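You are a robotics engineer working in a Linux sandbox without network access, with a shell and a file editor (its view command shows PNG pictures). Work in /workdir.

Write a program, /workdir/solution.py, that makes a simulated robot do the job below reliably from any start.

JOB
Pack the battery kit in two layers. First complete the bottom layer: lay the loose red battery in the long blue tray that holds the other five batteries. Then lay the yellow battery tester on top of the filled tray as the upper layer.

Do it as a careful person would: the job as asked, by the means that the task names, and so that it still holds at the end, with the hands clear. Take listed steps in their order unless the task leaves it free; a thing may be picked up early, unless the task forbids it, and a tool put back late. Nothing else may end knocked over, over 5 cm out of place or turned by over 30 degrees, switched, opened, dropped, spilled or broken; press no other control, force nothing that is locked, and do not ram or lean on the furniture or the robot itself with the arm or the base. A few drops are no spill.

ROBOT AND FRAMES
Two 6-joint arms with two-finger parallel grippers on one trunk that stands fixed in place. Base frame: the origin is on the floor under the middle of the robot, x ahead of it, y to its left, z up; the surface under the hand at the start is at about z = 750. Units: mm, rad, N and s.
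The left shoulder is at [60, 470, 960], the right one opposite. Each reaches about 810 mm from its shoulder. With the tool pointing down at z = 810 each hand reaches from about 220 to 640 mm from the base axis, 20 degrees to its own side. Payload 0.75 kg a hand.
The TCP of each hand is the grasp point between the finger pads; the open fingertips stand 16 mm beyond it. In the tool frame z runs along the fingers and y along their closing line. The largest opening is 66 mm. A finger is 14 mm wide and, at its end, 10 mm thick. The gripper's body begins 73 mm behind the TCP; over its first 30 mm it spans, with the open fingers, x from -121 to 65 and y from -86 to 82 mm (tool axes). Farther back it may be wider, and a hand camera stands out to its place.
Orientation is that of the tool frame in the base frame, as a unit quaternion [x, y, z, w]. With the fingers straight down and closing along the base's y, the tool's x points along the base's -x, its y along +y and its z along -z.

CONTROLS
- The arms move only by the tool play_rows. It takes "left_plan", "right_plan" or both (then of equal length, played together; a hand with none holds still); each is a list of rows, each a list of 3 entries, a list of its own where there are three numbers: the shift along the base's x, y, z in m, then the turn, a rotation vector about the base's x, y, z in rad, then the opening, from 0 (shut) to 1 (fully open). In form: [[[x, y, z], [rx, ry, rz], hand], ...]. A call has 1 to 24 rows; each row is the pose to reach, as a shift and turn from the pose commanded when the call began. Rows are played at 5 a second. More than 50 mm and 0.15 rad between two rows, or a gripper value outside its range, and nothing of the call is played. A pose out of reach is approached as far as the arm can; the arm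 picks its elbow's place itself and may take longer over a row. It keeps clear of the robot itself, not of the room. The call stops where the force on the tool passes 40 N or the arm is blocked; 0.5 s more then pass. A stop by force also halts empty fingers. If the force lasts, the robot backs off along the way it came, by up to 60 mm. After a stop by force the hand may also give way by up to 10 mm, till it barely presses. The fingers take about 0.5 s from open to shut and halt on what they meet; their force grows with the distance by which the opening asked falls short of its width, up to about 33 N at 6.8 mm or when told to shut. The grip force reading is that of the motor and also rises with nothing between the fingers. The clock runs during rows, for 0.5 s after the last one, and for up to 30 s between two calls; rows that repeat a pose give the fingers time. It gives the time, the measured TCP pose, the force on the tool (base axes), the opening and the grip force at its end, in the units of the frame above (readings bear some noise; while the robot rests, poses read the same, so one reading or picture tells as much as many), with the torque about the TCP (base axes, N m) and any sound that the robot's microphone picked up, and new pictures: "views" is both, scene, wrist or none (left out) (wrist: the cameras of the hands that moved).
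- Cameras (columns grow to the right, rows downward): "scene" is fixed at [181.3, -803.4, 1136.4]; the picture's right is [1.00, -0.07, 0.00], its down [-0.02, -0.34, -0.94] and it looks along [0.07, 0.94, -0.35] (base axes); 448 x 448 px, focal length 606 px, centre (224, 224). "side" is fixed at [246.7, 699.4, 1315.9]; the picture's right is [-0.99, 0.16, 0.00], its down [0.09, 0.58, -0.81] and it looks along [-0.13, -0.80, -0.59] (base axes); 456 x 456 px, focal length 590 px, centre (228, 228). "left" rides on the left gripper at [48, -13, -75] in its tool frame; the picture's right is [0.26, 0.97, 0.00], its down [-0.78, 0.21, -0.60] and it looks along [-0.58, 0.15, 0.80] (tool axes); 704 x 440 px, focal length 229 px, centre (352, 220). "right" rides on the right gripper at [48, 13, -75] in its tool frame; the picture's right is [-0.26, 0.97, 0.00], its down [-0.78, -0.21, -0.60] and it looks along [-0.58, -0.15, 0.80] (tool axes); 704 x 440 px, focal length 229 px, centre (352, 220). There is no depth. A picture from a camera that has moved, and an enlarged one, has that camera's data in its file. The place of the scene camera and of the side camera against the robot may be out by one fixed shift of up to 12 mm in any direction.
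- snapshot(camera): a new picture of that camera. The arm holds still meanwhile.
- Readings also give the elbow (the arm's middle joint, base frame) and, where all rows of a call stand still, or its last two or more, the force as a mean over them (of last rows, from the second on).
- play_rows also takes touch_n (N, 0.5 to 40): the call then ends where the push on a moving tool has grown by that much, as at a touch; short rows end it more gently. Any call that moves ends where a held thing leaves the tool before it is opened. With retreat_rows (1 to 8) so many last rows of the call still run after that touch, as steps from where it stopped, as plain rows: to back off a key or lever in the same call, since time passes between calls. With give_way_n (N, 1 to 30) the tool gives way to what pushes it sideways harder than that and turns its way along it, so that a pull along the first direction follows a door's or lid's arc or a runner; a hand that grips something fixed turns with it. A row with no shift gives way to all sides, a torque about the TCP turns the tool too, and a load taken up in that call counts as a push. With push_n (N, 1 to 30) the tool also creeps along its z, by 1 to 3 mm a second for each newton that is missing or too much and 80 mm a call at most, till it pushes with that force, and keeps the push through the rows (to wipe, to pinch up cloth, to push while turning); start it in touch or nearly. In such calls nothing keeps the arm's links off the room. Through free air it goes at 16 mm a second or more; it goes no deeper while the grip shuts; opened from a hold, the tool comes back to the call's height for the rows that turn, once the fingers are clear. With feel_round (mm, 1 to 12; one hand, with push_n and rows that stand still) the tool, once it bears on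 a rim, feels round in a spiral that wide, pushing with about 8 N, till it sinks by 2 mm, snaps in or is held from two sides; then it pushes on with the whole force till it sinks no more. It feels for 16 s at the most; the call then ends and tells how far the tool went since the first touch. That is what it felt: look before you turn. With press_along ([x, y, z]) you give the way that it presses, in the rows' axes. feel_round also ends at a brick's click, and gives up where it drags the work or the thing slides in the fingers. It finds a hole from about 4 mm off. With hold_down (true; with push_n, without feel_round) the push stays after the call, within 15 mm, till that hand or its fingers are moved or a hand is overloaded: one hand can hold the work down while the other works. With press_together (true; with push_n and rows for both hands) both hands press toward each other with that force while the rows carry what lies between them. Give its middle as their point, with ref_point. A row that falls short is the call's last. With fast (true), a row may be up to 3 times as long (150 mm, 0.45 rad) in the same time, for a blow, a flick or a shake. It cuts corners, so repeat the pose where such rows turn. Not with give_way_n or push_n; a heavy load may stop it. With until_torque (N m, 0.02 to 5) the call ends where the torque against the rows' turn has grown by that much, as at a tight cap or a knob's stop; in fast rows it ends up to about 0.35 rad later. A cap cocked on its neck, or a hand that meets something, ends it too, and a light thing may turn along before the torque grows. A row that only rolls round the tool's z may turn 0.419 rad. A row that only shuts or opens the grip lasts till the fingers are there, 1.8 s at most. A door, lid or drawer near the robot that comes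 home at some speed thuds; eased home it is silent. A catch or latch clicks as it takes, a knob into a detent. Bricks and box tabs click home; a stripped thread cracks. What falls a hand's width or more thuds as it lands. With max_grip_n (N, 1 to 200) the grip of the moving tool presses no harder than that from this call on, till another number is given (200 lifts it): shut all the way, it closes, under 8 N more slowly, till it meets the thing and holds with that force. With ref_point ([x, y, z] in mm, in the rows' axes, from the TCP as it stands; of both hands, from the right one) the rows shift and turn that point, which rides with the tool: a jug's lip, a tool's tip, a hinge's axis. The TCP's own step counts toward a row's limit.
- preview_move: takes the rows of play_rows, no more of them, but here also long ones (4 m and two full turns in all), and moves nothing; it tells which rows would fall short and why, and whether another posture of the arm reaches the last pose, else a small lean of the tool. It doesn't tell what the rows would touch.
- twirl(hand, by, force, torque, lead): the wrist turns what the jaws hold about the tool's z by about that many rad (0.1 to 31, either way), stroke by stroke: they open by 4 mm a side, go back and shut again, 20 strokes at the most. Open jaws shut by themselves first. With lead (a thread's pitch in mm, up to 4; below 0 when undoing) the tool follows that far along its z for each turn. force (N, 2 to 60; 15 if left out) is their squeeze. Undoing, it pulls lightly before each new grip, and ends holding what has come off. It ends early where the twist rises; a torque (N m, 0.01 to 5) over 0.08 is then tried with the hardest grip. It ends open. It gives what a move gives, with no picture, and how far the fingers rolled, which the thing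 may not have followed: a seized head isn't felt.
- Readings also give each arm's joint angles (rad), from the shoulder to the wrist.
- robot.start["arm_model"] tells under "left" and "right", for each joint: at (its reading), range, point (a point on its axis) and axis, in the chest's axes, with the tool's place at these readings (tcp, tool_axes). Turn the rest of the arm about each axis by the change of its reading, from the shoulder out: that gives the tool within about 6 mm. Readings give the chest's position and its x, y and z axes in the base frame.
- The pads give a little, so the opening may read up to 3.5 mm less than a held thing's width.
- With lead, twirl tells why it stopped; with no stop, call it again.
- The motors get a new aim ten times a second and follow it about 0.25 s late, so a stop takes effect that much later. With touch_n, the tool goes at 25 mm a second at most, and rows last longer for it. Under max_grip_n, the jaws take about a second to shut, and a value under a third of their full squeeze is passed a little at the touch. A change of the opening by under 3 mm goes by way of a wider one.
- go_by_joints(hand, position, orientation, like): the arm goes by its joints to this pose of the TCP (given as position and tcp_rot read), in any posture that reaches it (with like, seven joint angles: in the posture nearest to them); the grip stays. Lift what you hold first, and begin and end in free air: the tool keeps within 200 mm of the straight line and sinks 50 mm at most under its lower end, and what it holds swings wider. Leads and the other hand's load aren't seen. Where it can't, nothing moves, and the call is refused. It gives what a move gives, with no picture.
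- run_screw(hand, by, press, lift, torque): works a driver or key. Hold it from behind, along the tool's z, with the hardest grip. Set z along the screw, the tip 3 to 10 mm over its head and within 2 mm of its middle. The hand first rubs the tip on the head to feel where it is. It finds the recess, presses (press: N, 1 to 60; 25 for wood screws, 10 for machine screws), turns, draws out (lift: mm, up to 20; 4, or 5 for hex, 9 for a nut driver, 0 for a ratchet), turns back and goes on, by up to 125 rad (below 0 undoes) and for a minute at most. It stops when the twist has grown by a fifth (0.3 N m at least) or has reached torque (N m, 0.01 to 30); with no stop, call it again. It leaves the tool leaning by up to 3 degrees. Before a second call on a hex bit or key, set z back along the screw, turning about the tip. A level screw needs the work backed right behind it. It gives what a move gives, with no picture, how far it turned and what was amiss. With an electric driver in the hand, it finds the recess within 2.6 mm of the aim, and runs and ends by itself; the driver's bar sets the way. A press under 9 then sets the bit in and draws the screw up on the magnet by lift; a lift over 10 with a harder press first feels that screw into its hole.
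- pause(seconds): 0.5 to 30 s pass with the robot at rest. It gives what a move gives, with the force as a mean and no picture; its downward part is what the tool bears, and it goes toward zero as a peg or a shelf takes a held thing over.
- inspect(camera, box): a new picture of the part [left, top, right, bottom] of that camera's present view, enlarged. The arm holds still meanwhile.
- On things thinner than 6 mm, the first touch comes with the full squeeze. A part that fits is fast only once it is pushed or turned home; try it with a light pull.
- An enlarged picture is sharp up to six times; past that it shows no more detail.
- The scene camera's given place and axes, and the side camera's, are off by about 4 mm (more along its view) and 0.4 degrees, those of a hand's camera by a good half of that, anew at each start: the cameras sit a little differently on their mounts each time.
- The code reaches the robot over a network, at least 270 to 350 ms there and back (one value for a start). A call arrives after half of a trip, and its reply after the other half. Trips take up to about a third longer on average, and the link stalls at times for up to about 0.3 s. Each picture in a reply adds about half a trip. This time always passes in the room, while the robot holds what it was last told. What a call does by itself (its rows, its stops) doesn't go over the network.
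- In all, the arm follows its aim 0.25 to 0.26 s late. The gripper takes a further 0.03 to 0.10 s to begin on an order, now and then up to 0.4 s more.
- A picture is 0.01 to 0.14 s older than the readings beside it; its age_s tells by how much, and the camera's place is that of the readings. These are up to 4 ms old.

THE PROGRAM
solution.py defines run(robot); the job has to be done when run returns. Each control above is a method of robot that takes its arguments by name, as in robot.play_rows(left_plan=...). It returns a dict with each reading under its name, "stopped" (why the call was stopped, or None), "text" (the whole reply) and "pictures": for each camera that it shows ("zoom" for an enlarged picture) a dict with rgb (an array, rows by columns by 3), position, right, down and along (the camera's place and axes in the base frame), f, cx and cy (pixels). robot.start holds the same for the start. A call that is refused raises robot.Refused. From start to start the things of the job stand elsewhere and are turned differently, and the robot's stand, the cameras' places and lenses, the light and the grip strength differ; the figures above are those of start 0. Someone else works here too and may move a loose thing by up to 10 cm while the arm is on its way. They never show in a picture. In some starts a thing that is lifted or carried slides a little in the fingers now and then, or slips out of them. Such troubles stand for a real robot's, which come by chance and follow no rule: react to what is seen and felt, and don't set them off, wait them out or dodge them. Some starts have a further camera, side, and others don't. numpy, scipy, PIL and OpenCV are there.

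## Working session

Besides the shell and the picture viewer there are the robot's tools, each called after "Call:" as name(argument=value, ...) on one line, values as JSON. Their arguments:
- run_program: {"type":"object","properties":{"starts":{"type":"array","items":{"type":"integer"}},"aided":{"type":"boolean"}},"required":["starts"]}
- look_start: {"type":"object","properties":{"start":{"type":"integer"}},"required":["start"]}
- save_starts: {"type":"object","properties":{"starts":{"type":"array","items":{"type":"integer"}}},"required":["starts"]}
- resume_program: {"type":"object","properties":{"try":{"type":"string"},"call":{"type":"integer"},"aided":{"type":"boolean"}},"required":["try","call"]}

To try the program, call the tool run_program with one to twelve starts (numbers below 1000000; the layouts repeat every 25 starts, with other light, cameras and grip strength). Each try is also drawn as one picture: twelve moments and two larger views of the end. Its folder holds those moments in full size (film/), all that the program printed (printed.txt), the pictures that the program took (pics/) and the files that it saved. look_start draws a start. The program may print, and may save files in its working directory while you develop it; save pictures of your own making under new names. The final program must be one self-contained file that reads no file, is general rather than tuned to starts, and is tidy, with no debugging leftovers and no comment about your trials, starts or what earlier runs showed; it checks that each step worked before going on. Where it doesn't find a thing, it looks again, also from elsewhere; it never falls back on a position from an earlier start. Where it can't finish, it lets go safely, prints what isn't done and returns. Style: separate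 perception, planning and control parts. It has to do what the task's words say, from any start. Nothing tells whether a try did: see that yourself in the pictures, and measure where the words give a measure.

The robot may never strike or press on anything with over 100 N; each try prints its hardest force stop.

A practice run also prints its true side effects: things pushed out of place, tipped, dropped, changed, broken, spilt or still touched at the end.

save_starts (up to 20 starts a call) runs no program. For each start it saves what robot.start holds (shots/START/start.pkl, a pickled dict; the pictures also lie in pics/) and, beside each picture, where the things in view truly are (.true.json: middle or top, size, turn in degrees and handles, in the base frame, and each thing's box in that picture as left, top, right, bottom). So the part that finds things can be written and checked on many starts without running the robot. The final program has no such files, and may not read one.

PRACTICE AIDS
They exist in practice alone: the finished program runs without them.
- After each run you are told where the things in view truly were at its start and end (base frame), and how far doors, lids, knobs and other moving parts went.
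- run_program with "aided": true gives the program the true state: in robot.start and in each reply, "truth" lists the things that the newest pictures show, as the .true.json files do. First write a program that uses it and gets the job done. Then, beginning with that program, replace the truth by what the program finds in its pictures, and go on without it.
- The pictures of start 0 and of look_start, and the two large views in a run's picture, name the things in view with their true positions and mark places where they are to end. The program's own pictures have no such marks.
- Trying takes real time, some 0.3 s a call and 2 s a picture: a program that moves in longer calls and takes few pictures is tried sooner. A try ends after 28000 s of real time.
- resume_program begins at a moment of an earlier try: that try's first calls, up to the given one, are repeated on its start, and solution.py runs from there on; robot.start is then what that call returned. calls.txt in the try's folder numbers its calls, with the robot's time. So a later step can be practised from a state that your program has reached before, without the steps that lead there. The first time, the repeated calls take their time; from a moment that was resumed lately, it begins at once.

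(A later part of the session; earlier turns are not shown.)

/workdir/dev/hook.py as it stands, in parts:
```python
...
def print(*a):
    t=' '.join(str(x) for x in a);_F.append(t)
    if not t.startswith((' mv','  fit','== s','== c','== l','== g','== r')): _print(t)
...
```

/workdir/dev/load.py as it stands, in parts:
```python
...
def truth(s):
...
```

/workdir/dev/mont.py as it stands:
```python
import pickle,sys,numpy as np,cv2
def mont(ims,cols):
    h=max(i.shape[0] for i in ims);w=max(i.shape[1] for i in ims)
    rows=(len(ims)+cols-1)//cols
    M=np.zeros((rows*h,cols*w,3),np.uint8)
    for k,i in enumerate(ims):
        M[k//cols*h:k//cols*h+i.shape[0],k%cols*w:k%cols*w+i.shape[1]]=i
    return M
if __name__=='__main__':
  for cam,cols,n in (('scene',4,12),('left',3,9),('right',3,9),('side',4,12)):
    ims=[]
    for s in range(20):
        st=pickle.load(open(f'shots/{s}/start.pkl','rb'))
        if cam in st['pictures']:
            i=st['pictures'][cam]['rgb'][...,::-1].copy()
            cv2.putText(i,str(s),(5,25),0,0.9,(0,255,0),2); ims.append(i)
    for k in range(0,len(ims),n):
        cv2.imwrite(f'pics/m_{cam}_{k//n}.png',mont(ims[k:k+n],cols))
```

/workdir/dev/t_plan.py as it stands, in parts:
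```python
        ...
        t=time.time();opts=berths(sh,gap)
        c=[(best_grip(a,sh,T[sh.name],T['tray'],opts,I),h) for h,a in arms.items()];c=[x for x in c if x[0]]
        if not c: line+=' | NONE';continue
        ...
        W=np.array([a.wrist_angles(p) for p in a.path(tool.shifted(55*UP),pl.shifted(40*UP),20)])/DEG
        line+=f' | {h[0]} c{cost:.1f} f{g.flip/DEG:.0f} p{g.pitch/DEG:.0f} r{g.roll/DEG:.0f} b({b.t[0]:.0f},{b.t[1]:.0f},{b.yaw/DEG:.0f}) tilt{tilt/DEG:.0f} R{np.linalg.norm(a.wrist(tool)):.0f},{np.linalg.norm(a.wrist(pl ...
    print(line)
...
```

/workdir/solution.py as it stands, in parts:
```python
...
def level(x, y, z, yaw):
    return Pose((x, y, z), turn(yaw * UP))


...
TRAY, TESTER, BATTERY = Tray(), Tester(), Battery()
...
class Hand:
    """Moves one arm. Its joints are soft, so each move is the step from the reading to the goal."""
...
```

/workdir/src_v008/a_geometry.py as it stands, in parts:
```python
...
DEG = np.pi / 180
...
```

```bash
cd /workdir/dev && sed -i "s/T\['tray'\],opts,I),h)/T['tray'],opts,I,[]),h)/" t_plan.py && sed -i "s/line+=f' | {h\[0\]} c/line+=f' | {\"\" if g.carries else \"TOW\"}{h[0]} c/" t_plan.py && sed -i "s/ j5 {abs(W\[:,0\]).max():.0f} j6 {W\[:,1\].min():.0f} j7 {W\[0,2\]:.0f}>{W\[-1,2\]:.0f}//" t_plan.py && python3 t_plan.py 2>&1 | head -24; python3 - <<'E'
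from load import *
for s in range(20):
    T=truth(s);print(s,*[f"{k} ({p.t[0]:.0f},{p.t[1]:.0f},{p.yaw/DEG:.0f})" for k,p in T.items()])
E
```

```text
 0 | r c0.4 f180 p0 r0 b(40,6,-75) tilt0 R345,515 0.6s | l c3.0 f0 p0 r0 b(0,0,180) tilt3 R302,578 0.7s
 1 | r c0.7 f0 p0 r0 b(44,-6,105) tilt0 R282,523 0.4s | l c4.9 f180 p15 r0 b(0,0,0) tilt4 R466,578 1.7s
 2 | r c8.1 f0 p-8 r0 b(40,6,-75) tilt12 R331,578 0.7s | l c0.8 f180 p0 r0 b(0,0,180) tilt0 R416,508 0.7s
 3 | r c3.1 f180 p0 r-10 b(40,6,-75) tilt0 R362,424 0.8s | l c4.7 f0 p25 r0 b(0,0,0) tilt0 R478,573 0.7s
 4 | r c0.6 f180 p8 r0 b(44,-6,105) tilt0 R305,549 0.6s | l c0.5 f0 p0 r0 b(0,0,180) tilt0 R377,525 0.5s
 5 | r c3.0 f180 p8 r0 b(44,-6,105) tilt3 R376,578 0.3s | l c1.1 f0 p5 r0 b(0,0,180) tilt0 R400,556 0.9s
 6 | r c2.6 f180 p0 r0 b(44,-6,105) tilt0 R433,576 0.4s | l c8.6 f180 p10 r0 b(0,4,0) tilt8 R484,578 1.2s
 7 | r c0.9 f180 p8 r0 b(44,-6,105) tilt0 R338,538 0.5s | l c6.3 f180 p35 r0 b(6,0,0) tilt2 R405,578 0.9s
 8 | r c0.2 f180 p0 r0 b(40,6,-75) tilt0 R329,479 0.5s | r c5.8 f180 p40 r0 b(0,0,0) tilt0 R575,429 0.8s
 9 | r c0.3 f180 p-8 r0 b(44,-6,105) tilt0 R290,541 0.6s | l c3.8 f180 p30 r0 b(0,0,0) tilt0 R387,566 0.8s
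10 | r c0.3 f180 p0 r0 b(44,-6,105) tilt0 R326,519 0.4s | l c2.3 f180 p25 r0 b(0,0,0) tilt0 R259,561 0.6s
11 | r c0.4 f0 p0 r0 b(44,-6,105) tilt0 R411,499 0.3s | l c0.5 f0 p10 r0 b(0,0,0) tilt0 R337,547 0.6s
12 | r c0.2 f0 p0 r0 b(44,-6,105) tilt0 R316,411 0.4s | l c2.0 f180 p20 r0 b(0,0,180) tilt0 R409,561 0.7s
13 | r c0.4 f180 p0 r0 b(44,-6,105) tilt0 R502,535 0.5s | l c3.4 f0 p30 r0 b(0,0,180) tilt0 R453,559 0.7s
14 | r c0.5 f180 p0 r0 b(44,-6,105) tilt0 R410,547 0.3s | l c1.3 f0 p5 r-4 b(0,0,180) tilt0 R298,558 0.5s
15 | r c0.4 f0 p0 r0 b(44,-6,105) tilt0 R351,494 0.3s | l c0.3 f180 p0 r0 b(0,0,180) tilt0 R480,525 0.4s
16 | r c0.1 f0 p0 r0 b(44,-6,105) tilt0 R412,537 0.4s | l c1.3 f180 p15 r0 b(0,0,180) tilt0 R394,561 0.7s
17 | r c2.4 f0 p0 r0 b(40,6,-75) tilt4 R358,578 0.3s | l c0.6 f0 p0 r0 b(0,0,180) tilt0 R364,499 0.6s
18 | r c1.5 f180 p8 r-5 b(44,-6,105) tilt0 R325,406 0.6s | l c8.2 f0 p15 r0 b(0,-4,180) tilt7 R310,578 0.8s
19 | r c0.5 f0 p0 r0 b(40,6,-75) tilt0 R397,522 0.4s | l c3.3 f180 p25 r0 b(0,0,0) tilt0 R337,568 0.9s
[-0.    1.48 -0.94] [0.941, 0.469, 0.0, 1.208, 0.002, 1.48, 0.939]
[0.   1.55 0.7 ] [0.703, 0.11, 0.0, 1.492, 0.002, 1.55, 0.702]
0 battery (365,-296,-140) tester (249,235,-89) tray (309,-61,26)
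1 battery (307,-343,74) tester (396,136,-146) tray (327,-68,37)
2 battery (265,-258,49) tester (374,198,-153) tray (347,52,24)
3 battery (222,-163,-89) tester (253,118,153) tray (340,-103,-104)
4 battery (328,-262,-152) tester (337,215,23) tray (285,-3,74)
5 battery (391,-247,167) tester (390,237,-111) tray (357,-6,51)
6 battery (431,-245,-69) tester (468,178,86) tray (387,-47,38)
7 battery (330,-262,-60) tester (381,204,-144) tray (430,-96,83)
8 battery (349,-303,-106) tester (348,166,-136) tray (428,-123,-88)
9 battery (267,-301,-126) tester (359,236,56) tray (377,-104,90)
10 battery (303,-248,158) tester (294,267,91) tray (385,-92,112)
11 battery (405,-252,-30) tester (311,209,-89) tray (353,-30,-81)
12 battery (346,-347,62) tester (328,139,57) tray (312,-106,-85)
13 battery (485,-197,156) tester (416,183,42) tray (382,-87,86)
14 battery (389,-220,-93) tester (268,266,21) tray (322,-37,75)
15 battery (296,-216,-1) tester (408,140,91) tray (303,6,-102)
16 battery (422,-284,59) tester (433,275,95) tray (409,-33,-72)
17 battery (385,-331,59) tester (325,221,-130) tray (317,43,131)
18 battery (222,-193,-56) tester (309,266,33) tray (305,-92,-166)
19 battery (397,-269,69) tester (249,181,46) tray (335,-76,60)
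```

```bash
cd /workdir && cat > dev/scen_beside.py <<'E'

# ---- practice scenario: first leave each thing right beside the tray
_berths=berths;_done=set();_rel=Hand.release
def berths(shape,gap):
    if shape in _done: return _berths(shape,gap)
    if shape is BATTERY: return [(level(x,s*(42.6+7+3),27,f),0.0) for x in(-30,30) for s in(-1,1) for f in(0,np.pi)]
    return [(level(x,s*(42.6+25+4),17,f),0.0) for x in(-25,25) for s in(-1,1) for f in(0,np.pi)]
def _r2(s):
    _done.add(s.load);_rel(s)
Hand.release=_r2
E
cat > dev/build.sh <<'E'
#!/bin/bash
cd /workdir; cat src/[a-e]_*.py > solution.py
[ "$1" = final ] || cat dev/hook.py >> solution.py
[ -f "dev/scen_$1.py" ] && cat dev/scen_$1.py >> solution.py
python3 -c "import solution" && rm -rf __pycache__; wc -l solution.py
E
dev/build.sh beside
```

```text
1347 solution.py
```

Call:
run_program(starts=[4,11,14])

```text
start 4: the program ran to its end; ended at 995 s after 463 calls; force stops 0; side effects: cell red is still touched; picture: runs/009_start4/film.png
truly, at the start (base frame, mm): rechargeable battery middle [323.0, -265.0, 757.0], turned 118.0 degrees; battery tray top [285.0, -3.0, 753.0], turned 74.0 degrees; battery tester middle [337.0, 215.0, 763.0], turned 113.0 degrees; battery tray middle [285.0, -3.0, 760.0], turned 74.0 degrees; red game controller right stick middle [571.0, -231.0, 801.0], turned to 0.0 degrees (shut -22.0, open 22.0); rechargeable battery middle [257.0, -77.0, 761.0], turned 76.0 degrees; rechargeable battery middle [307.0, 66.0, 761.0], turned 98.0 degrees; red game controller direction pad middle [569.0, -179.0, 794.0], slid to -0.0 (shut 0.0, open 2.0); rechargeable battery middle [271.0, -63.0, 761.0], turned 78.0 degrees; rechargeable battery middle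 [295.0, 7.0, 761.0], turned 80.0 degrees; red game controller middle [557.0, -205.0, 771.0], turned -90.0 degrees; rechargeable battery middle [274.0, -28.0, 761.0], turned 57.0 degrees; red game controller left stick middle [593.0, -153.0, 796.0], turned to 0.0 degrees (shut -22.0, open 22.0); sponge middle [518.0, -375.0, 766.0]; battery tester button middle [376.0, 231.0, 778.0], slid to -0.0 (shut 0.0, open 2.0); clone button middle [610.0, -100.0, 811.0], slid to -0.0 (shut 0.0, open 2.0)
truly, at the end (base frame, mm): rechargeable battery middle [238.0, 33.0, 757.0], turned 160.0 degrees; battery tray top [283.0, -5.0, 753.0], turned 70.0 degrees; battery tester middle [337.0, 215.0, 763.0], turned 113.0 degrees; battery tray middle [283.0, -5.0, 760.0], turned 70.0 degrees; rechargeable battery middle [293.0, 4.0, 761.0], turned 76.0 degrees; rechargeable battery middle [271.0, -29.0, 761.0], turned 53.0 degrees; rechargeable battery middle [309.0, 63.0, 761.0], turned 94.0 degrees; rechargeable battery middle [266.0, -64.0, 761.0], turned 74.0 degrees; rechargeable battery middle [251.0, -77.0, 761.0], turned 72.0 degrees; battery tester button middle [376.0, 231.0, 778.0], slid to -0.0 (shut 0.0, open 2.0); marker pen middle [525.0, -40.0, 759.0], turned -102.0 degrees; solid state drive middle [550.0, 85.0, 753.0], turned -104.0 degrees; sponge middle [518.0, -375.0, 766.0]; usb stick middle [498.0, 230.0, 754.0], turned -74.0 degrees; mug middle [560.0, -505.0, 797.0], turned -150.0 degrees; red game controller right stick middle [571.0, -231.0, 801.0], turned to 0.0 degrees (shut -22.0, open 22.0)
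truly, parts that move: red game controller right stick turns from -22 (shut) to 22 (open) degrees: 0 at the start, 0 to 0 on the way, 0 at the end; red game controller direction pad slides from 0 (shut) to 2 (open) mm: -0 at the start, -0 to -0 on the way, -0 at the end; red game controller left stick turns from -22 (shut) to 22 (open) degrees: 0 at the start, 0 to 0 on the way, 0 at the end; battery tester button slides from 0 (shut) to 2 (open) mm: -0 at the start, -0 to -0 on the way, -0 at the end; clone button slides from 0 (shut) to 2 (open) mm: -0 at the start, -0 to -0 on the way, -0 at the end; print button slides from 0 (shut) to 2 (open) mm: -0 at the start, -0 to -0 on the way, -0 at the end; duplicator power switch turns from -9 (shut) to 9 (open) degrees: -9 at the start, -9 to -9 on the way, -9 at the end; red game controller button 2 slides from 0 (shut) to 2 (open) mm: -0 at the start, -0 to -0 on the way, -0 at the end
== packed battery False [21.2 53.6  6.6] -179 [ 0. -0.]
Starting over: the battery is no longer seen where it was.
== packed battery False [21.  53.5  4.6] -179 [-0.1  0. ]
Starting over: the battery is no longer seen where it was.
== packed battery False [21.4 53.5  5.8] -179 [-0.8  0. ]
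Starting over: the fingers did not get round the battery.
== packed battery False [14.9 50.1  3.7] -180 [-0.6  0. ]
Starting over: the battery is not seen anywhere within reach.
== packed battery False [14.9 49.7  4.4] -180 [-0.4 -0. ]
Starting over: the battery is not seen anywhere within reach.
== packed battery False [15.8 49.9  4.9] 180 [-3.8  0. ]
   !! 422 stopped in row 10 (left hand): the force on the tool changed by as much as  
   !! 425 stopped in row 7 (left hand): the force on the tool changed by as much as w 
Starting over: the fingers did not get round the battery.
== packed battery False [20.2 53.5  4.1] 180 [-3.7  0. ]
   !! 443 stopped in row 8 (left hand): the force on the tool changed by as much as w 
   !! 444 stopped in row 5 (left hand): the force on the tool changed by as much as w 
Starting over: the fingers did not get round the battery.
== packed battery False [21.1 55.2  5.7] 180 [-1.7  0. ]
The battery is drawn clear first.
Traceback (most recent call last):
  File "solution.py", line 1334, in run
    try: _run(_R(robot))
         ~~~~^^^^^^^^^^^
  File "solution.py", line 1268, in run
    while to_do and packer.pack(*to_do[0][:2]):
                    ~~~~~~~~~~~^^^^^^^^^^^^^^^
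  File "solution.py", line 1254, in pack
    self.attempt(shape, options)
    ~~~~~~~~~~~~^^^^^^^^^^^^^^^^
  File "solution.py", line 1229, in attempt
    hand.tow(grip.hold, way_clear(shape, thing, self.seen[TRAY]))
                        ~~~~~~~~~^^^^^^^^^^^^^^^^^^^^^^^^^^^^^^^
  File "solution.py", line 680, in way_clear
    patch = plane_grid((low + high) / 2, (high - low) / 2 + 1, 4, 0).reshape(-1, 3)
            ~~~~~~~~~~^^^^^^^^^^^^^^^^^^^^^^^^^^^^^^^^^^^^^^^^^^^^^^
  File "solution.py", line 304, in plane_grid
    xs, ys = (np.arange(c - h, c + h, cell) for c, h in zip(centre, half_size))
    ^^^^^^
ValueError: too many values to unpack (expected 2)

start 11: the program ran to its end; ended at 193 s after 102 calls; force stops 0; side effects: cell red is still touched; picture: runs/009_start11/film.png
truly, at the start (base frame, mm): rechargeable battery middle [410.0, -255.0, 757.0], turned -120.0 degrees; battery tray top [353.0, -30.0, 753.0], turned -81.0 degrees; battery tester middle [311.0, 209.0, 763.0], turned 1.0 degrees; battery tray middle [353.0, -30.0, 760.0], turned -81.0 degrees; rechargeable battery middle [363.0, -102.0, 761.0], turned -57.0 degrees; rechargeable battery middle [348.0, -43.0, 761.0], turned -75.0 degrees; battery tester button middle [312.0, 167.0, 778.0], slid to -0.0 (shut 0.0, open 2.0); rechargeable battery middle [346.0, 49.0, 761.0], turned -79.0 degrees; rechargeable battery middle [339.0, 30.0, 761.0], turned -77.0 degrees; rechargeable battery middle [352.0, -3.0, 761.0], turned -98.0 degrees; red game controller right stick middle [621.0, -231.0, 801.0], turned to 0.0 degrees (shut -22.0, open 22.0); red game controller direction pad middle [619.0, -179.0, 794.0], slid to -0.0 (shut 0.0, open 2.0); red game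 controller middle [607.0, -205.0, 771.0], turned -90.0 degrees; sponge middle [568.0, -375.0, 766.0]; red game controller left stick middle [643.0, -153.0, 796.0], turned to 0.0 degrees (shut -22.0, open 22.0); marker pen middle [575.0, -40.0, 759.0], turned -102.0 degrees
truly, at the end (base frame, mm): rechargeable battery middle [292.0, -3.0, 757.0], turned 11.0 degrees; battery tray top [350.0, -38.0, 753.0], turned -79.0 degrees; battery tester middle [311.0, 209.0, 763.0], turned 1.0 degrees; battery tray middle [350.0, -38.0, 760.0], turned -79.0 degrees; rechargeable battery middle [334.0, 21.0, 761.0], turned -75.0 degrees; rechargeable battery middle [348.0, -11.0, 761.0], turned -96.0 degrees; rechargeable battery middle [340.0, 40.0, 761.0], turned -77.0 degrees; rechargeable battery middle [345.0, -51.0, 761.0], turned -73.0 degrees; rechargeable battery middle [362.0, -110.0, 761.0], turned -55.0 degrees; battery tester button middle [312.0, 167.0, 778.0], slid to -0.0 (shut 0.0, open 2.0); marker pen middle [575.0, -40.0, 759.0], turned -102.0 degrees; solid state drive middle [600.0, 85.0, 753.0], turned -104.0 degrees; usb stick middle [548.0, 230.0, 754.0], turned -74.0 degrees; duplicator power switch middle [664.0, 1.0, 810.0], turned to -9.0 degrees (shut -9.0, open 9.0); clone button middle [660.0, -100.0, 811.0], slid to -0.0 (shut 0.0, open 2.0); red game controller middle [607.0, -205.0, 771.0], turned -90.0 degrees
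truly, parts that move: battery tester button slides from 0 (shut) to 2 (open) mm: -0 at the start, -0 to -0 on the way, -0 at the end; red game controller right stick turns from -22 (shut) to 22 (open) degrees: 0 at the start, 0 to 0 on the way, 0 at the end; red game controller direction pad slides from 0 (shut) to 2 (open) mm: -0 at the start, -0 to -0 on the way, -0 at the end; red game controller left stick turns from -22 (shut) to 22 (open) degrees: 0 at the start, 0 to 0 on the way, 0 at the end; print button slides from 0 (shut) to 2 (open) mm: -0 at the start, -0 to -0 on the way, -0 at the end; clone button slides from 0 (shut) to 2 (open) mm: -0 at the start, -0 to -0 on the way, -0 at the end; duplicator power switch turns from -9 (shut) to 9 (open) degrees: -9 at the start, -9 to -9 on the way, -9 at the end; red game controller button 3 slides from 0 (shut) to 2 (open) mm: -0 at the start, -0 to -0 on the way, -0 at the end
== packed battery False [36.7 50.1  5.8] 0 [1.5 0. ]
Starting over: the fingers did not get round the battery.
== packed battery False [40.  49.9  5.3] 0 [ 0.1 -0. ]
Starting over: the fingers did not get round the battery.
== packed battery False [43.9 49.9  5.6] 0 [ 0.1 -0. ]
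The battery is drawn clear first.
Traceback (most recent call last):
  File "solution.py", line 1334, in run
    try: _run(_R(robot))
         ~~~~^^^^^^^^^^^
  File "solution.py", line 1268, in run
    while to_do and packer.pack(*to_do[0][:2]):
                    ~~~~~~~~~~~^^^^^^^^^^^^^^^
  File "solution.py", line 1254, in pack
    self.attempt(shape, options)
    ~~~~~~~~~~~~^^^^^^^^^^^^^^^^
  File "solution.py", line 1229, in attempt
    hand.tow(grip.hold, way_clear(shape, thing, self.seen[TRAY]))
                        ~~~~~~~~~^^^^^^^^^^^^^^^^^^^^^^^^^^^^^^^
  File "solution.py", line 680, in way_clear
    patch = plane_grid((low + high) / 2, (high - low) / 2 + 1, 4, 0).reshape(-1, 3)
            ~~~~~~~~~~^^^^^^^^^^^^^^^^^^^^^^^^^^^^^^^^^^^^^^^^^^^^^^
  File "solution.py", line 304, in plane_grid
    xs, ys = (np.arange(c - h, c + h, cell) for c, h in zip(centre, half_size))
    ^^^^^^
ValueError: too many values to unpack (expected 2)

start 14: the program ran to its end; ended at 190 s after 94 calls; force stops 0; side effects: cell red is still touched; picture: runs/009_start14/film.png
truly, at the start (base frame, mm): rechargeable battery middle [389.0, -226.0, 757.0], turned 177.0 degrees; battery tray top [322.0, -37.0, 753.0], turned 75.0 degrees; battery tester middle [268.0, 266.0, 763.0], turned 111.0 degrees; battery tray middle [322.0, -37.0, 760.0], turned 75.0 degrees; rechargeable battery middle [310.0, -97.0, 761.0], turned 79.0 degrees; rechargeable battery middle [295.0, -112.0, 761.0], turned 77.0 degrees; rechargeable battery middle [312.0, -62.0, 761.0], turned 58.0 degrees; rechargeable battery middle [332.0, -27.0, 761.0], turned 81.0 degrees; red game controller direction pad middle [569.0, -179.0, 794.0], slid to -0.0 (shut 0.0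, open 2.0); red game controller right stick middle [571.0, -231.0, 801.0], turned to 0.0 degrees (shut -22.0, open 22.0); rechargeable battery middle [343.0, 33.0, 761.0], turned 99.0 degrees; red game controller left stick middle [593.0, -153.0, 796.0], turned to 0.0 degrees (shut -22.0, open 22.0); red game controller middle [557.0, -205.0, 771.0], turned -90.0 degrees; marker pen middle [525.0, -40.0, 759.0], turned -102.0 degrees; clone button middle [610.0, -100.0, 811.0], slid to -0.0 (shut 0.0, open 2.0); battery tester button middle [307.0, 281.0, 778.0], slid to -0.0 (shut 0.0, open 2.0)
truly, at the end (base frame, mm): rechargeable battery middle [274.0, 2.0, 757.0], turned 164.0 degrees; battery tray top [316.0, -31.0, 753.0], turned 74.0 degrees; battery tester middle [268.0, 266.0, 763.0], turned 111.0 degrees; battery tray middle [316.0, -31.0, 760.0], turned 74.0 degrees; rechargeable battery middle [327.0, -22.0, 761.0], turned 79.0 degrees; rechargeable battery middle [305.0, -56.0, 761.0], turned 57.0 degrees; rechargeable battery middle [338.0, 39.0, 761.0], turned 98.0 degrees; rechargeable battery middle [302.0, -90.0, 761.0], turned 78.0 degrees; rechargeable battery middle [288.0, -105.0, 761.0], turned 76.0 degrees; battery tester button middle [307.0, 281.0, 778.0], slid to -0.0 (shut 0.0, open 2.0); marker pen middle [525.0, -40.0, 759.0], turned -102.0 degrees; solid state drive middle [550.0, 85.0, 753.0], turned -104.0 degrees; usb stick middle [498.0, 230.0, 754.0], turned -74.0 degrees; duplicator power switch middle [614.0, 1.0, 810.0], turned to -9.0 degrees (shut -9.0, open 9.0); red game controller direction pad middle [569.0, -179.0, 794.0], slid to -0.0 (shut 0.0, open 2.0); clone button middle [610.0, -100.0, 811.0], slid to -0.0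 (shut 0.0, open 2.0)
truly, parts that move: red game controller direction pad slides from 0 (shut) to 2 (open) mm: -0 at the start, -0 to -0 on the way, -0 at the end; red game controller right stick turns from -22 (shut) to 22 (open) degrees: 0 at the start, 0 to 0 on the way, 0 at the end; red game controller left stick turns from -22 (shut) to 22 (open) degrees: 0 at the start, 0 to 0 on the way, 0 at the end; clone button slides from 0 (shut) to 2 (open) mm: -0 at the start, -0 to -0 on the way, -0 at the end; battery tester button slides from 0 (shut) to 2 (open) mm: -0 at the start, -0 to -0 on the way, -0 at the end; print button slides from 0 (shut) to 2 (open) mm: -0 at the start, -0 to -0 on the way, -0 at the end; red game controller button 3 slides from 0 (shut) to 2 (open) mm: -0 at the start, -0 to -0 on the way, -0 at the end; red game controller button 2 slides from 0 (shut) to 2 (open) mm: -0 at the start, -0 to -0 on the way, -0 at the end
== packed battery False [23.4 49.7  6.4] 180 [ 0.8 -0. ]
Starting over: the fingers did not get round the battery.
== packed battery False [19.8 49.8  4.9] 180 [-2.9 -0.1]
The battery is drawn clear first.
Traceback (most recent call last):
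  File "solution.py", line 1334, in run
    try: _run(_R(robot))
         ~~~~^^^^^^^^^^^
  File "solution.py", line 1268, in run
    while to_do and packer.pack(*to_do[0][:2]):
                    ~~~~~~~~~~~^^^^^^^^^^^^^^^
  File "solution.py", line 1254, in pack
    self.attempt(shape, options)
    ~~~~~~~~~~~~^^^^^^^^^^^^^^^^
  File "solution.py", line 1229, in attempt
    hand.tow(grip.hold, way_clear(shape, thing, self.seen[TRAY]))
                        ~~~~~~~~~^^^^^^^^^^^^^^^^^^^^^^^^^^^^^^^
  File "solution.py", line 680, in way_clear
    patch = plane_grid((low + high) / 2, (high - low) / 2 + 1, 4, 0).reshape(-1, 3)
            ~~~~~~~~~~^^^^^^^^^^^^^^^^^^^^^^^^^^^^^^^^^^^^^^^^^^^^^^
  File "solution.py", line 304, in plane_grid
    xs, ys = (np.arange(c - h, c + h, cell) for c, h in zip(centre, half_size))
    ^^^^^^
ValueError: too many values to unpack (expected 2)
```

```bash
cd /workdir && for r in 009_start11 009_start14; do echo "#### $r"; sed -n '/== release/,$p' runs/$r/log.txt | grep -v '^ mv.*[^TP]$' | grep -v 'fit#.*tray\|lk 0.0\|survey\|== gap' | sed 's/ w \[.*//; s/rot \[[^]]*\]//; s/  */ /g' | cut -c1-140 | head -70; done
```

```text
#### 009_start11
== release -> 21.7
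 fit#44 c50 battery z6.1 sup 0.73 lk 0.7 vis 1.00 str 0.9 t [296.5 -5.8 754.1] yaw 100.5 tilt [ 0.1 -0. ] dz 0.6
 fit#46 c50 battery z6.1 sup 0.98 lk 0.7 vis 1.00 str 2.7 t [296.5 -5.7 755.7] yaw 100.4 tilt [1.5 9.7] dz 0.7
== packed battery False [36.7 50.1 5.8] 0 [1.5 0. ]
== choose_grip battery -> ('right', (6, 0, 0), 0, 0, 0) 
 fit#48 c53 battery z4.0 sup 0.94 lk 0.6 vis 1.00 str 1.6 t [297.1 -3.2 756.9] yaw 100.6 tilt [0. 0.] dz 4.8
== choose_grip battery -> ('right', (6, 0, 0), 0, 0, 0) 
== choose_grip battery -> ('right', (6, 0, 0), 0, 0, 0) 
 fit#50 c55 battery z3.4 sup 0.94 lk 0.6 vis 1.00 str 0.5 t [297.1 -3.3 757.1] yaw 100.7 tilt [ 0.1 -0. ] dz 4.6
 fit#51 c58 battery z2.8 sup 0.92 lk 0.6 vis 1.00 str 0.9 t [297.4 -2.6 757.1] yaw 100.6 tilt [ 0. -0.] dz 3.9
 mv c59 t110.2 r [296.4 3.4 764.2] err [0.3 0.7 4.5] F [0.4, 0.0, 8.9] w 32.1 T
 mv c60 t112.2 r [296.4 3.5 764.2] err [0.9 2.3 4.4] F [1.5, 3.1, 11.5] w 31.5 T
== lower -> 4.4 31.6
Starting over: the fingers did not get round the battery.
 fit#53 c68 battery z6.0 sup 0.89 lk 0.7 vis 1.00 str 0.7 t [294.8 -7.1 755.3] yaw 100.9 tilt [ 0.1 -0. ] dz 0.8
== packed battery False [40. 49.9 5.3] 0 [ 0.1 -0. ]
== choose_grip battery -> ('right', (6, 0, 0), 0, 0, 0) 
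 fit#55 c71 battery z4.0 sup 0.94 lk 0.6 vis 1.00 str 1.3 t [294.7 -3.5 756.9] yaw 101.1 tilt [-0. -0.] dz 4.3
== choose_grip battery -> ('right', (6, 0, 0), 0, 0, 0) 
== choose_grip battery -> ('right', (6, 0, 0), 0, 0, 0) 
 fit#57 c73 battery z3.4 sup 0.94 lk 0.6 vis 1.00 str 0.6 t [294.8 -3.1 757.1] yaw 101.2 tilt [0. 0.] dz 3.8
 fit#58 c77 battery z2.8 sup 0.92 lk 0.6 vis 1.00 str 0.4 t [294.8 -3.3 757. ] yaw 101.0 tilt [0. 0.] dz 3.8
 mv c78 t148.2 r [293.8 2.7 764.1] err [1.3 0.6 4.8] F [1.3, 2.8, 8.5] w 32.0 T
 mv c79 t150.2 r [294.5 2.7 764.1] err [1.2 1. 4.4] F [4.1, 9.7, 13.3] w 31.4 T
== lower -> 4.4 31.4
Starting over: the fingers did not get round the battery.
 fit#60 c87 battery z5.7 sup 0.97 lk 0.7 vis 0.98 str 0.7 t [292.1 -8.3 755.6] yaw 101.9 tilt [ 0.1 -0. ] dz 0.9
== packed battery False [43.9 49.9 5.6] 0 [ 0.1 -0. ]
== choose_grip battery -> ('right', (6, 6, 0), 1.0, 8, 0) 
 fit#62 c90 battery z5.6 sup 1.00 lk 0.7 vis 1.00 str 0.3 t [291.6 -5.8 757. ] yaw 102.3 tilt [-0. -0.] dz 1.3
== choose_grip battery -> ('right', (6, 6, 0), 1.0, 8, 0) 
== choose_grip battery -> ('right', (6, 6, 0), 1.0, 8, 0) 
 fit#64 c92 battery z5.2 sup 0.99 lk 0.7 vis 1.00 str 0.5 t [291.6 -5.6 756.9] yaw 102.1 tilt [-0. 0.] dz 1.5
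 fit#65 c99 battery z4.2 sup 0.96 lk 0.7 vis 1.00 str 0.2 t [291.7 -6.1 757. ] yaw 102.1 tilt [ 0. -0.] dz 1.3
 mv c100 t189.2 r [283. -1.9 767.4] err [0.6 2. 4.3] F [1.4, 2.5, 5.4] w 61.9 T
 mv c101 t191.3 r [283.1 -0.4 767.4] err [-0.2 1.1 -0.3] F [1.9, 1.9, 5.7] w 61.9 T
== lower -> -0.3 61.9
== shut_on -> 49.6
The battery is drawn clear first.
Traceback (most recent call last):
 File "solution.py", line 1334, in run
 try: _run(_R(robot))
 ~~~~^^^^^^^^^^^
 File "solution.py", line 1268, in run
 while to_do and packer.pack(*to_do[0][:2]):
 ~~~~~~~~~~~^^^^^^^^^^^^^^^
 File "solution.py", line 1254, in pack
 self.attempt(shape, options)
 ~~~~~~~~~~~~^^^^^^^^^^^^^^^^
 File "solution.py", line 1229, in attempt
 hand.tow(grip.hold, way_clear(shape, thing, self.seen[TRAY]))
 ~~~~~~~~~^^^^^^^^^^^^^^^^^^^^^^^^^^^^^^^
 File "solution.py", line 680, in way_clear
 patch = plane_grid((low + high) / 2, (high - low) / 2 + 1, 4, 0).reshape(-1, 3)
 ~~~~~~~~~~^^^^^^^^^^^^^^^^^^^^^^^^^^^^^^^^^^^^^^^^^^^^^^
 File "solution.py", line 304, in plane_grid
 xs, ys = (np.arange(c - h, c + h, cell) for c, h in zip(centre, half_size))
 ^^^^^^
ValueError: too many values to unpack (expected 2)

#### 009_start14
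== release -> 21.7
 fit#24 c51 battery z5.7 sup 0.65 lk 0.7 vis 1.00 str 0.6 t [278.5 3.2 756.2] yaw -102.8 tilt [0. 0.] dz 1.7
 fit#26 c51 battery z5.7 sup 0.72 lk 0.7 vis 1.00 str 2.4 t [278.4 3.4 755.6] yaw -103.1 tilt [-1.5 -4. ] dz 1.7
 fit#28 c51 battery z5.7 sup 0.82 lk 0.7 vis 1.00 str 2.5 t [278.4 3. 756.2] yaw -102.9 tilt [ 0.8 -6.8] dz 1.7
== packed battery False [23.4 49.7 6.4] 180 [ 0.8 -0. ]
== choose_grip battery -> ('left', (6, 0, 0), 0, 8, 0) 
 fit#30 c56 battery z3.8 sup 0.85 lk 0.6 vis 1.00 str 0.6 t [282.1 -0.9 757. ] yaw -106.5 tilt [-0. 0.] dz 5.1
 fit#32 c56 battery z3.8 sup 0.87 lk 0.6 vis 1.00 str 0.4 t [281.7 -0.6 754.4] yaw -106.6 tilt [-0. 0.] dz 2.7
 fit#34 c56 battery z3.8 sup 0.82 lk 0.6 vis 1.00 str 2.0 t [283.5 3.1 757.3] yaw -106.4 tilt [-2.7 0.9] dz 5.2
 fit#36 c56 battery z3.8 sup 0.82 lk 0.6 vis 1.00 str 2.1 t [281.4 -3.3 756.7] yaw -106.7 tilt [2.2 2.1] dz 5.2
== choose_grip battery -> ('left', (6, 0, 0), 0, 8, 0) 
== choose_grip battery -> ('left', (6, 0, 0), 0, 8, 0) 
 fit#37 c58 battery z3.2 sup 0.76 lk 0.6 vis 1.00 str 1.3 t [281.9 0.2 757.1] yaw -106.6 tilt [0.1 0. ] dz 5.2
 fit#38 c60 battery z2.8 sup 0.79 lk 0.6 vis 1.00 str 1.2 t [281.4 0.5 757.2] yaw -106.8 tilt [ 0.1 -0. ] dz 4.8
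 mv c61 t118.2 l [280.1 -3.7 764. ] err [ 4.2 -4.6 6.7] F [-0.6, 2.4, 11.8] w 32.0 T
 mv c62 t120.5 l [283.5 -7.5 764. ] err [ 1.6 -2.7 6.4] F [3.9, -5.7, 15.9] w 31.6 T
 mv c63 t122.8 l [284.3 -9.4 764. ] err [ 1.7 -2.4 6.3] F [4.3, -7.2, 20.7] w 31.2 T
 mv c64 t125.0 l [285.2 -11. 764. ] err [ 1.7 -2.7 6.2] F [3.8, -6.6, 25.7] w 30.9 T
 mv c65 t127.3 l [286.1 -12.9 764. ] err [ 1.3 -2.5 5.9] F [3.4, -2.9, 30.5] w 30.9 T
== lower -> 5.9 30.9
Starting over: the fingers did not get round the battery.
 fit#41 c75 battery z5.0 sup 0.73 lk 0.6 vis 1.00 str 1.2 t [274.7 6.5 753.7] yaw -107.1 tilt [-0.5 0. ] dz -0.5
 fit#43 c75 battery z5.0 sup 0.92 lk 0.6 vis 1.00 str 2.2 t [274.9 7.3 755.3] yaw -107.4 tilt [-2.9 -1.9] dz -0.5
== packed battery False [19.8 49.8 4.9] 180 [-2.9 -0.1]
== choose_grip battery -> ('left', (6, 0, 0), 0, 8, 0) 
 fit#45 c79 battery z3.6 sup 0.83 lk 0.6 vis 1.00 str 1.9 t [272.9 5.3 756.9] yaw -107.9 tilt [ 0. -0.] dz 4.8
 fit#47 c79 battery z3.6 sup 0.82 lk 0.6 vis 1.00 str 1.0 t [272.8 5.6 751.1] yaw -107.9 tilt [0.3 0. ] dz 0.1
 fit#49 c79 battery z3.6 sup 0.83 lk 0.6 vis 1.00 str 2.6 t [272.7 5.1 751.9] yaw -108.0 tilt [1.4 0.5] dz 0.6
 fit#51 c79 battery z3.6 sup 0.82 lk 0.6 vis 1.00 str 2.0 t [272.2 3.3 751.4] yaw -108.0 tilt [3.8 0.4] dz 0.7
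== choose_grip battery -> ('right', (6, -6, 0), 0, 0, 5) 
 fit#53 c84 battery z5.6 sup 0.81 lk 0.6 vis 1.00 str 1.2 t [274.4 8.9 756.9] yaw -103.8 tilt [0. 0.] dz 3.2
 fit#55 c84 battery z5.6 sup 0.82 lk 0.6 vis 1.00 str 0.6 t [274.4 8.9 755.2] yaw -103.8 tilt [0.3 0. ] dz 1.8
 fit#57 c84 battery z5.6 sup 0.91 lk 0.7 vis 1.00 str 2.6 t [274.1 8.7 755.3] yaw -103.8 tilt [0.7 7.3] dz 1.9
 fit#59 c84 battery z5.6 sup 0.91 lk 0.7 vis 1.00 str 2.0 t [274.1 8.1 755.5] yaw -104.3 tilt [ 2.4 -0.5] dz 1.9
== choose_grip battery -> ('right', (6, -6, 0), 0, 8, 10) 
== choose_grip battery -> ('right', (6, -6, 0), 0, 8, 10) 
 fit#60 c86 battery z5.4 sup 0.79 lk 0.6 vis 1.00 str 2.0 t [276.1 8.1 756.7] yaw -103.5 tilt [0.1 0. ] dz 5.1
 fit#61 c89 battery z4.6 sup 0.69 lk 0.6 vis 1.00 str 0.8 t [276.1 7.8 757. ] yaw -103.9 tilt [0.1 0. ] dz 5.4
 mv c90 t183.0 r [267.3 6.9 768.8] err [ 1.4 -0.9 3.9] F [-0.1, 2.8, 4.3] w 62.1 T
 mv c91 t185.1 r [268.2 6.5 768.8] err [ 0.5 -0.9 1.7] F [-3.8, -12.4, 6.7] w 61.3 T
 mv c92 t187.2 r [268.5 5.8 768.8] err [0.3 0.2 1.5] F [-6.5, -16.2, 8.9] w 61.2 T
== lower -> 1.5 60.8
== shut_on -> 49.9
The battery is drawn clear first.
Traceback (most recent call last):
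 File "solution.py", line 1334, in run
 try: _run(_R(robot))
 ~~~~^^^^^^^^^^^
 File "solution.py", line 1268, in run
 while to_do and packer.pack(*to_do[0][:2]):
 ~~~~~~~~~~~^^^^^^^^^^^^^^^
 File "solution.py", line 1254, in pack
 self.attempt(shape, options)
 ~~~~~~~~~~~~^^^^^^^^^^^^^^^^
 File "solution.py", line 1229, in attempt
 hand.tow(grip.hold, way_clear(shape, thing, self.seen[TRAY]))
 ~~~~~~~~~^^^^^^^^^^^^^^^^^^^^^^^^^^^^^^^
 File "solution.py", line 680, in way_clear
 patch = plane_grid((low + high) / 2, (high - low) / 2 + 1, 4, 0).reshape(-1, 3)
 ~~~~~~~~~~^^^^^^^^^^^^^^^^^^^^^^^^^^^^^^^^^^^^^^^^^^^^^^
 File "solution.py", line 304, in plane_grid
 xs, ys = (np.arange(c - h, c + h, cell) for c, h in zip(centre, half_size))
 ^^^^^^
ValueError: too many values to unpack (expected 2)
```

```bash
cd /workdir && for r in 009_start4; do echo "#### $r"; sed -n '/== release/,$p' runs/$r/log.txt | grep -v '^ mv.*[^TP]$' | grep -v 'fit#.*tray\|lk 0.0\|survey\|== gap\|sup 0.[0-4]' | sed 's/ w \[.*//; s/rot \[[^]]*\]//; s/  */ /g; s/ dz.*//' | cut -c1-140 | head -90; done
```

```text
#### 009_start4
== release -> 21.7
 fit#27 c45 battery z5.6 sup 0.87 lk 0.6 vis 0.63 str 0.6 t [238. 39.5 756.6] yaw -106.0 tilt [0.1 0. ]
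 fit#29 c45 battery z5.6 sup 0.87 lk 0.6 vis 0.64 str 2.0 t [238. 39.9 755.2] yaw -105.9 tilt [-4.8 2.6]
 fit#31 c45 battery z5.6 sup 0.87 lk 0.6 vis 0.63 str 2.3 t [237.9 39.3 756.9] yaw -106.1 tilt [ 1.3 -0.5]
== packed battery False [21.2 53.6 6.6] -179 [ 0. -0.]
== choose_grip battery -> ('left', (6, -6, 0), 0, -8, 0) 
 fit#33 c49 battery z6.5 sup 0.98 lk 0.6 vis 1.00 str 0.5 t [244.1 36.8 757. ] yaw -105.1 tilt [-0. -0.]
== choose_grip battery -> ('left', (6, 0, 0), 0, 0, 5) 
 fit#35 c53 battery z3.8 sup 0.95 lk 0.6 vis 1.00 str 0.4 t [242.7 36.8 757. ] yaw -105.1 tilt [-0. 0.]
== choose_grip battery -> ('right', (6, 0, 0), 1.0, 0, -5) 
 fit#37 c58 battery z4.2 sup 0.96 lk 0.6 vis 1.00 str 2.2 t [237.3 37.2 756.9] yaw -106.2 tilt [-0.1 -0. ]
== choose_grip battery -> ('right', (6, -6, 0), 1.0, 8, 0) 
 fit#39 c62 battery z5.4 sup 0.82 lk 0.7 vis 1.00 str 0.6 t [236.3 35.1 757. ] yaw -106.8 tilt [-0. 0.]
 fit#41 c62 battery z5.4 sup 0.82 lk 0.7 vis 1.00 str 0.5 t [236.4 35.2 757.6] yaw -106.8 tilt [-0.2 -0. ]
 fit#43 c62 battery z5.4 sup 0.93 lk 0.6 vis 1.00 str 2.0 t [236.6 36.9 757.7] yaw -107.4 tilt [-2.3 4.5]
 fit#45 c62 battery z5.4 sup 0.90 lk 0.6 vis 1.00 str 2.2 t [236.4 35.2 759.1] yaw -106.3 tilt [1.3 5.7]
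== choose_grip battery -> ('right', (6, -6, 0), 1.0, 8, 0) 
== choose_grip battery -> ('right', (6, -6, 0), 1.0, 8, 0) 
Starting over: the battery is no longer seen where it was.
 fit#49 c72 battery z6.0 sup 0.90 lk 0.7 vis 1.00 str 0.8 t [238.2 39.6 754.6] yaw -106.1 tilt [-0.1 0. ]
== packed battery False [21. 53.5 4.6] -179 [-0.1 0. ]
== choose_grip battery -> ('right', (6, -6, 0), 0, -8, 0) 
 fit#51 c75 battery z5.6 sup 0.84 lk 0.7 vis 1.00 str 0.7 t [238.9 39.8 756.9] yaw -106.1 tilt [0. 0.]
 fit#53 c75 battery z5.6 sup 0.88 lk 0.7 vis 1.00 str 0.2 t [239. 39.6 755.6] yaw -106.1 tilt [ 0.1 -0. ]
 fit#55 c75 battery z5.6 sup 0.94 lk 0.7 vis 1.00 str 2.2 t [239. 39.7 756.3] yaw -106.1 tilt [ 0.1 -2.4]
 fit#57 c75 battery z5.6 sup 0.99 lk 0.7 vis 1.00 str 1.9 t [238.8 39.2 757. ] yaw -106.4 tilt [ 1.8 -1. ]
== choose_grip battery -> ('left', (6, -6, 0), 0, -8, 0) 
 fit#59 c79 battery z6.3 sup 0.98 lk 0.6 vis 1.00 str 0.3 t [242.7 36.1 757. ] yaw -105.0 tilt [-0. 0.]
== choose_grip battery -> ('right', (6, 0, 0), 1.0, 0, -5) 
 fit#61 c83 battery z4.3 sup 0.96 lk 0.6 vis 1.00 str 2.2 t [236.8 37.3 756.9] yaw -106.2 tilt [-0.1 -0. ]
== choose_grip battery -> ('right', (6, -6, 0), 1.0, 8, 0) 
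 fit#63 c87 battery z5.6 sup 0.78 lk 0.7 vis 1.00 str 0.6 t [236. 35.2 757. ] yaw -107.1 tilt [-0. 0.]
 fit#65 c87 battery z5.6 sup 0.79 lk 0.7 vis 1.00 str 0.6 t [236. 35.3 757.6] yaw -107.1 tilt [-0.2 0. ]
 fit#67 c87 battery z5.6 sup 0.86 lk 0.6 vis 1.00 str 1.5 t [236.2 37.3 756.4] yaw -108.9 tilt [-5.7 -1. ]
 fit#69 c87 battery z5.6 sup 0.91 lk 0.6 vis 1.00 str 2.2 t [236.2 35.3 759.3] yaw -106.4 tilt [1.4 6.2]
== choose_grip battery -> ('right', (6, -6, 0), 1.0, 8, 0) 
== choose_grip battery -> ('right', (6, -6, 0), 1.0, 8, 0) 
 fit#70 c89 battery z4.7 sup 0.50 lk 0.6 vis 1.00 str 0.5 t [236.1 37.3 757. ] yaw -108.3 tilt [-0. -0.]
Starting over: the battery is no longer seen where it was.
 fit#73 c97 battery z6.0 sup 0.79 lk 0.7 vis 1.00 str 0.7 t [238. 39.5 755.2] yaw -105.9 tilt [0. 0.]
 fit#75 c97 battery z6.0 sup 0.99 lk 0.7 vis 1.00 str 2.6 t [238.1 39.7 755.9] yaw -106.1 tilt [-0.7 -8. ]
== packed battery False [21.4 53.5 5.8] -179 [-0.8 0. ]
== choose_grip battery -> ('right', (6, -6, 0), 0, -8, 0) 
 fit#77 c100 battery z5.4 sup 0.88 lk 0.7 vis 1.00 str 0.6 t [239.1 39.8 756.9] yaw -106.2 tilt [ 0. -0.]
== choose_grip battery -> ('left', (6, -6, 0), 0, -8, 5) 
 fit#79 c104 battery z6.3 sup 0.97 lk 0.7 vis 1.00 str 0.4 t [242.8 36.7 757. ] yaw -105.1 tilt [ 0. -0.]
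== choose_grip battery -> ('right', (6, 0, 0), 1.0, 0, -5) 
 fit#81 c108 battery z4.3 sup 0.96 lk 0.6 vis 1.00 str 2.1 t [237.3 37.9 756.9] yaw -106.2 tilt [-0.1 0. ]
== choose_grip battery -> ('left', (6, -6, 0), 0, -8, 0) 
 fit#83 c112 battery z6.4 sup 0.98 lk 0.6 vis 1.00 str 0.1 t [243. 36.6 757. ] yaw -105.0 tilt [-0. 0.]
== choose_grip battery -> ('left', (6, 0, 0), 0, 8, 5) 
 fit#85 c116 battery z3.7 sup 0.90 lk 0.7 vis 1.00 str 1.4 t [242.3 38.7 757. ] yaw -104.9 tilt [0.1 0. ]
 fit#151 c142 battery z7.0 sup 0.84 lk 0.6 vis 1.00 str 1.3 t [243. 32. 757.] yaw -105.0 tilt [ 0.1 -0. ]
 fit#153 c142 battery z7.0 sup 0.94 lk 0.6 vis 1.00 str 1.3 t [243.9 30.3 748.5] yaw -105.0 tilt [ 0.4 -0. ]
== choose_grip battery -> ('left', (6, 0, 0), 0, 8, 10) 
 fit#155 c145 battery z3.9 sup 0.94 lk 0.6 vis 1.00 str 0.6 t [241.7 40.2 757. ] yaw -105.0 tilt [0. 0.]
== choose_grip battery -> ('right', (6, 0, 0), 1.0, -8, -5) 
 fit#157 c150 battery z4.1 sup 0.94 lk 0.6 vis 1.00 str 0.8 t [236.5 36.6 757.1] yaw -106.1 tilt [-0.1 0. ]
== choose_grip battery -> ('left', (6, -6, 0), 0, -8, 0) 
 fit#159 c154 battery z6.4 sup 0.98 lk 0.6 vis 1.00 str 1.4 t [242.4 38.6 757.1] yaw -105.2 tilt [-0.1 0. ]
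== choose_grip battery -> ('left', (6, 0, 0), 0, 0, 5) 
 fit#161 c158 battery z3.8 sup 0.94 lk 0.7 vis 1.00 str 0.7 t [241.3 37.7 757. ] yaw -105.0 tilt [-0. 0.]
== choose_grip battery -> ('left', (6, 0, 0), 0, 8, 5) 
== choose_grip battery -> ('left', (6, 0, 0), 0, 8, 5) 
 fit#162 c160 battery z3.2 sup 0.83 lk 0.6 vis 1.00 str 1.3 t [241.1 38.5 757. ] yaw -105.4 tilt [0.1 0. ]
 fit#163 c163 battery z2.9 sup 0.81 lk 0.5 vis 1.00 str 0.6 t [241.3 38.4 757.1] yaw -105.6 tilt [0.1 0. ]
 mv c164 t355.6 l [241.4 34. 765.9] err [-0.7 -2.3 6.5] F [0.1, 0.8, 5.2] w 32.2 T
 mv c165 t357.8 l [241.4 32.5 765.9] err [ 0. -1.8 4.5] F [0.6, -0.9, 10.3] w 31.6 T
== lower -> 4.5 31.6
Starting over: the fingers did not get round the battery.
 fit#166 c174 battery z5.1 sup 0.91 lk 0.5 vis 1.00 str 1.4 t [239.4 38.5 753.8] yaw -109.2 tilt [-0.7 -0. ]
== packed battery False [14.9 50.1 3.7] -180 [-0.6 0. ]
== choose_grip battery -> ('left', (6, 0, 0), 0, 0, 10) 
 fit#168 c178 battery z3.9 sup 0.86 lk 0.7 vis 1.00 str 2.3 t [238.5 40.8 756.9] yaw -109.3 tilt [0.1 0. ]
 fit#170 c178 battery z3.9 sup 0.89 lk 0.7 vis 1.00 str 1.5 t [239.2 40.9 750.8] yaw -109.2 tilt [0.5 0. ]
 fit#172 c178 battery z3.9 sup 0.93 lk 0.7 vis 1.00 str 2.6 t [239. 39.2 752.2] yaw -109.3 tilt [ 1.3 -5.8]
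 fit#174 c178 battery z3.9 sup 0.94 lk 0.7 vis 1.00 str 1.9 t [238.3 37.7 751.2] yaw -108.7 tilt [ 5.1 -4.9]
== choose_grip battery -> ('right', (6, 0, 0), 1.0, -8, -5) 
 fit#176 c183 battery z4.1 sup 0.91 lk 0.6 vis 1.00 str 0.8 t [234.7 36. 757. ] yaw -110.2 tilt [-0.1 0. ]
== choose_grip battery -> ('right', (6, -6, 0), 1.0, 8, 0) 
 fit#178 c187 battery z5.0 sup 0.54 lk 0.6 vis 1.00 str 0.7 t [235.7 36.7 757. ] yaw -110.9 tilt [0. 0.]
 fit#266 c215 battery z7.0 sup 0.87 lk 0.6 vis 1.00 str 1.0 t [238.5 35.7 757. ] yaw -109.4 tilt [ 0.1 -0. ]
 fit#268 c215 battery z7.0 sup 0.87 lk 0.6 vis 1.00 str 1.0 t [236.9 34.6 751.3] yaw -109.4 tilt [0.3 0. ]
 fit#270 c215 battery z7.0 sup 0.95 lk 0.6 vis 1.00 str 2.7 t [234.4 25.1 755.1] yaw -109.3 tilt [ 2.3 -0.6]
 fit#272 c215 battery z7.0 sup 0.95 lk 0.6 vis 1.00 str 2.0 t [232.3 19.5 758.4] yaw -109.4 tilt [ 3.6 -0.9]
== choose_grip battery -> ('right', (6, 0, 0), 1.0, -8, -5) 
 fit#274 c219 battery z4.2 sup 0.96 lk 0.6 vis 1.00 str 0.9 t [234.2 35.8 756.9] yaw -110.3 tilt [-0. 0.]
== choose_grip battery -> ('right', (6, -6, 0), 1.0, 8, 0) 
 fit#436 c264 battery z7.1 sup 0.54 lk 0.6 vis 1.00 str 1.9 t [237.3 42. 757. ] yaw -110.4 tilt [0.1 0. ]
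 fit#438 c264 battery z7.1 sup 0.55 lk 0.6 vis 1.00 str 1.7 t [234.1 41.8 760.7] yaw -110.3 tilt [ 0.5 -0. ]
```

```bash
cd /workdir/dev && python3 fits.py 009_start4:27,47,70,178 009_start14:24,61
```

```text
(no output)
```

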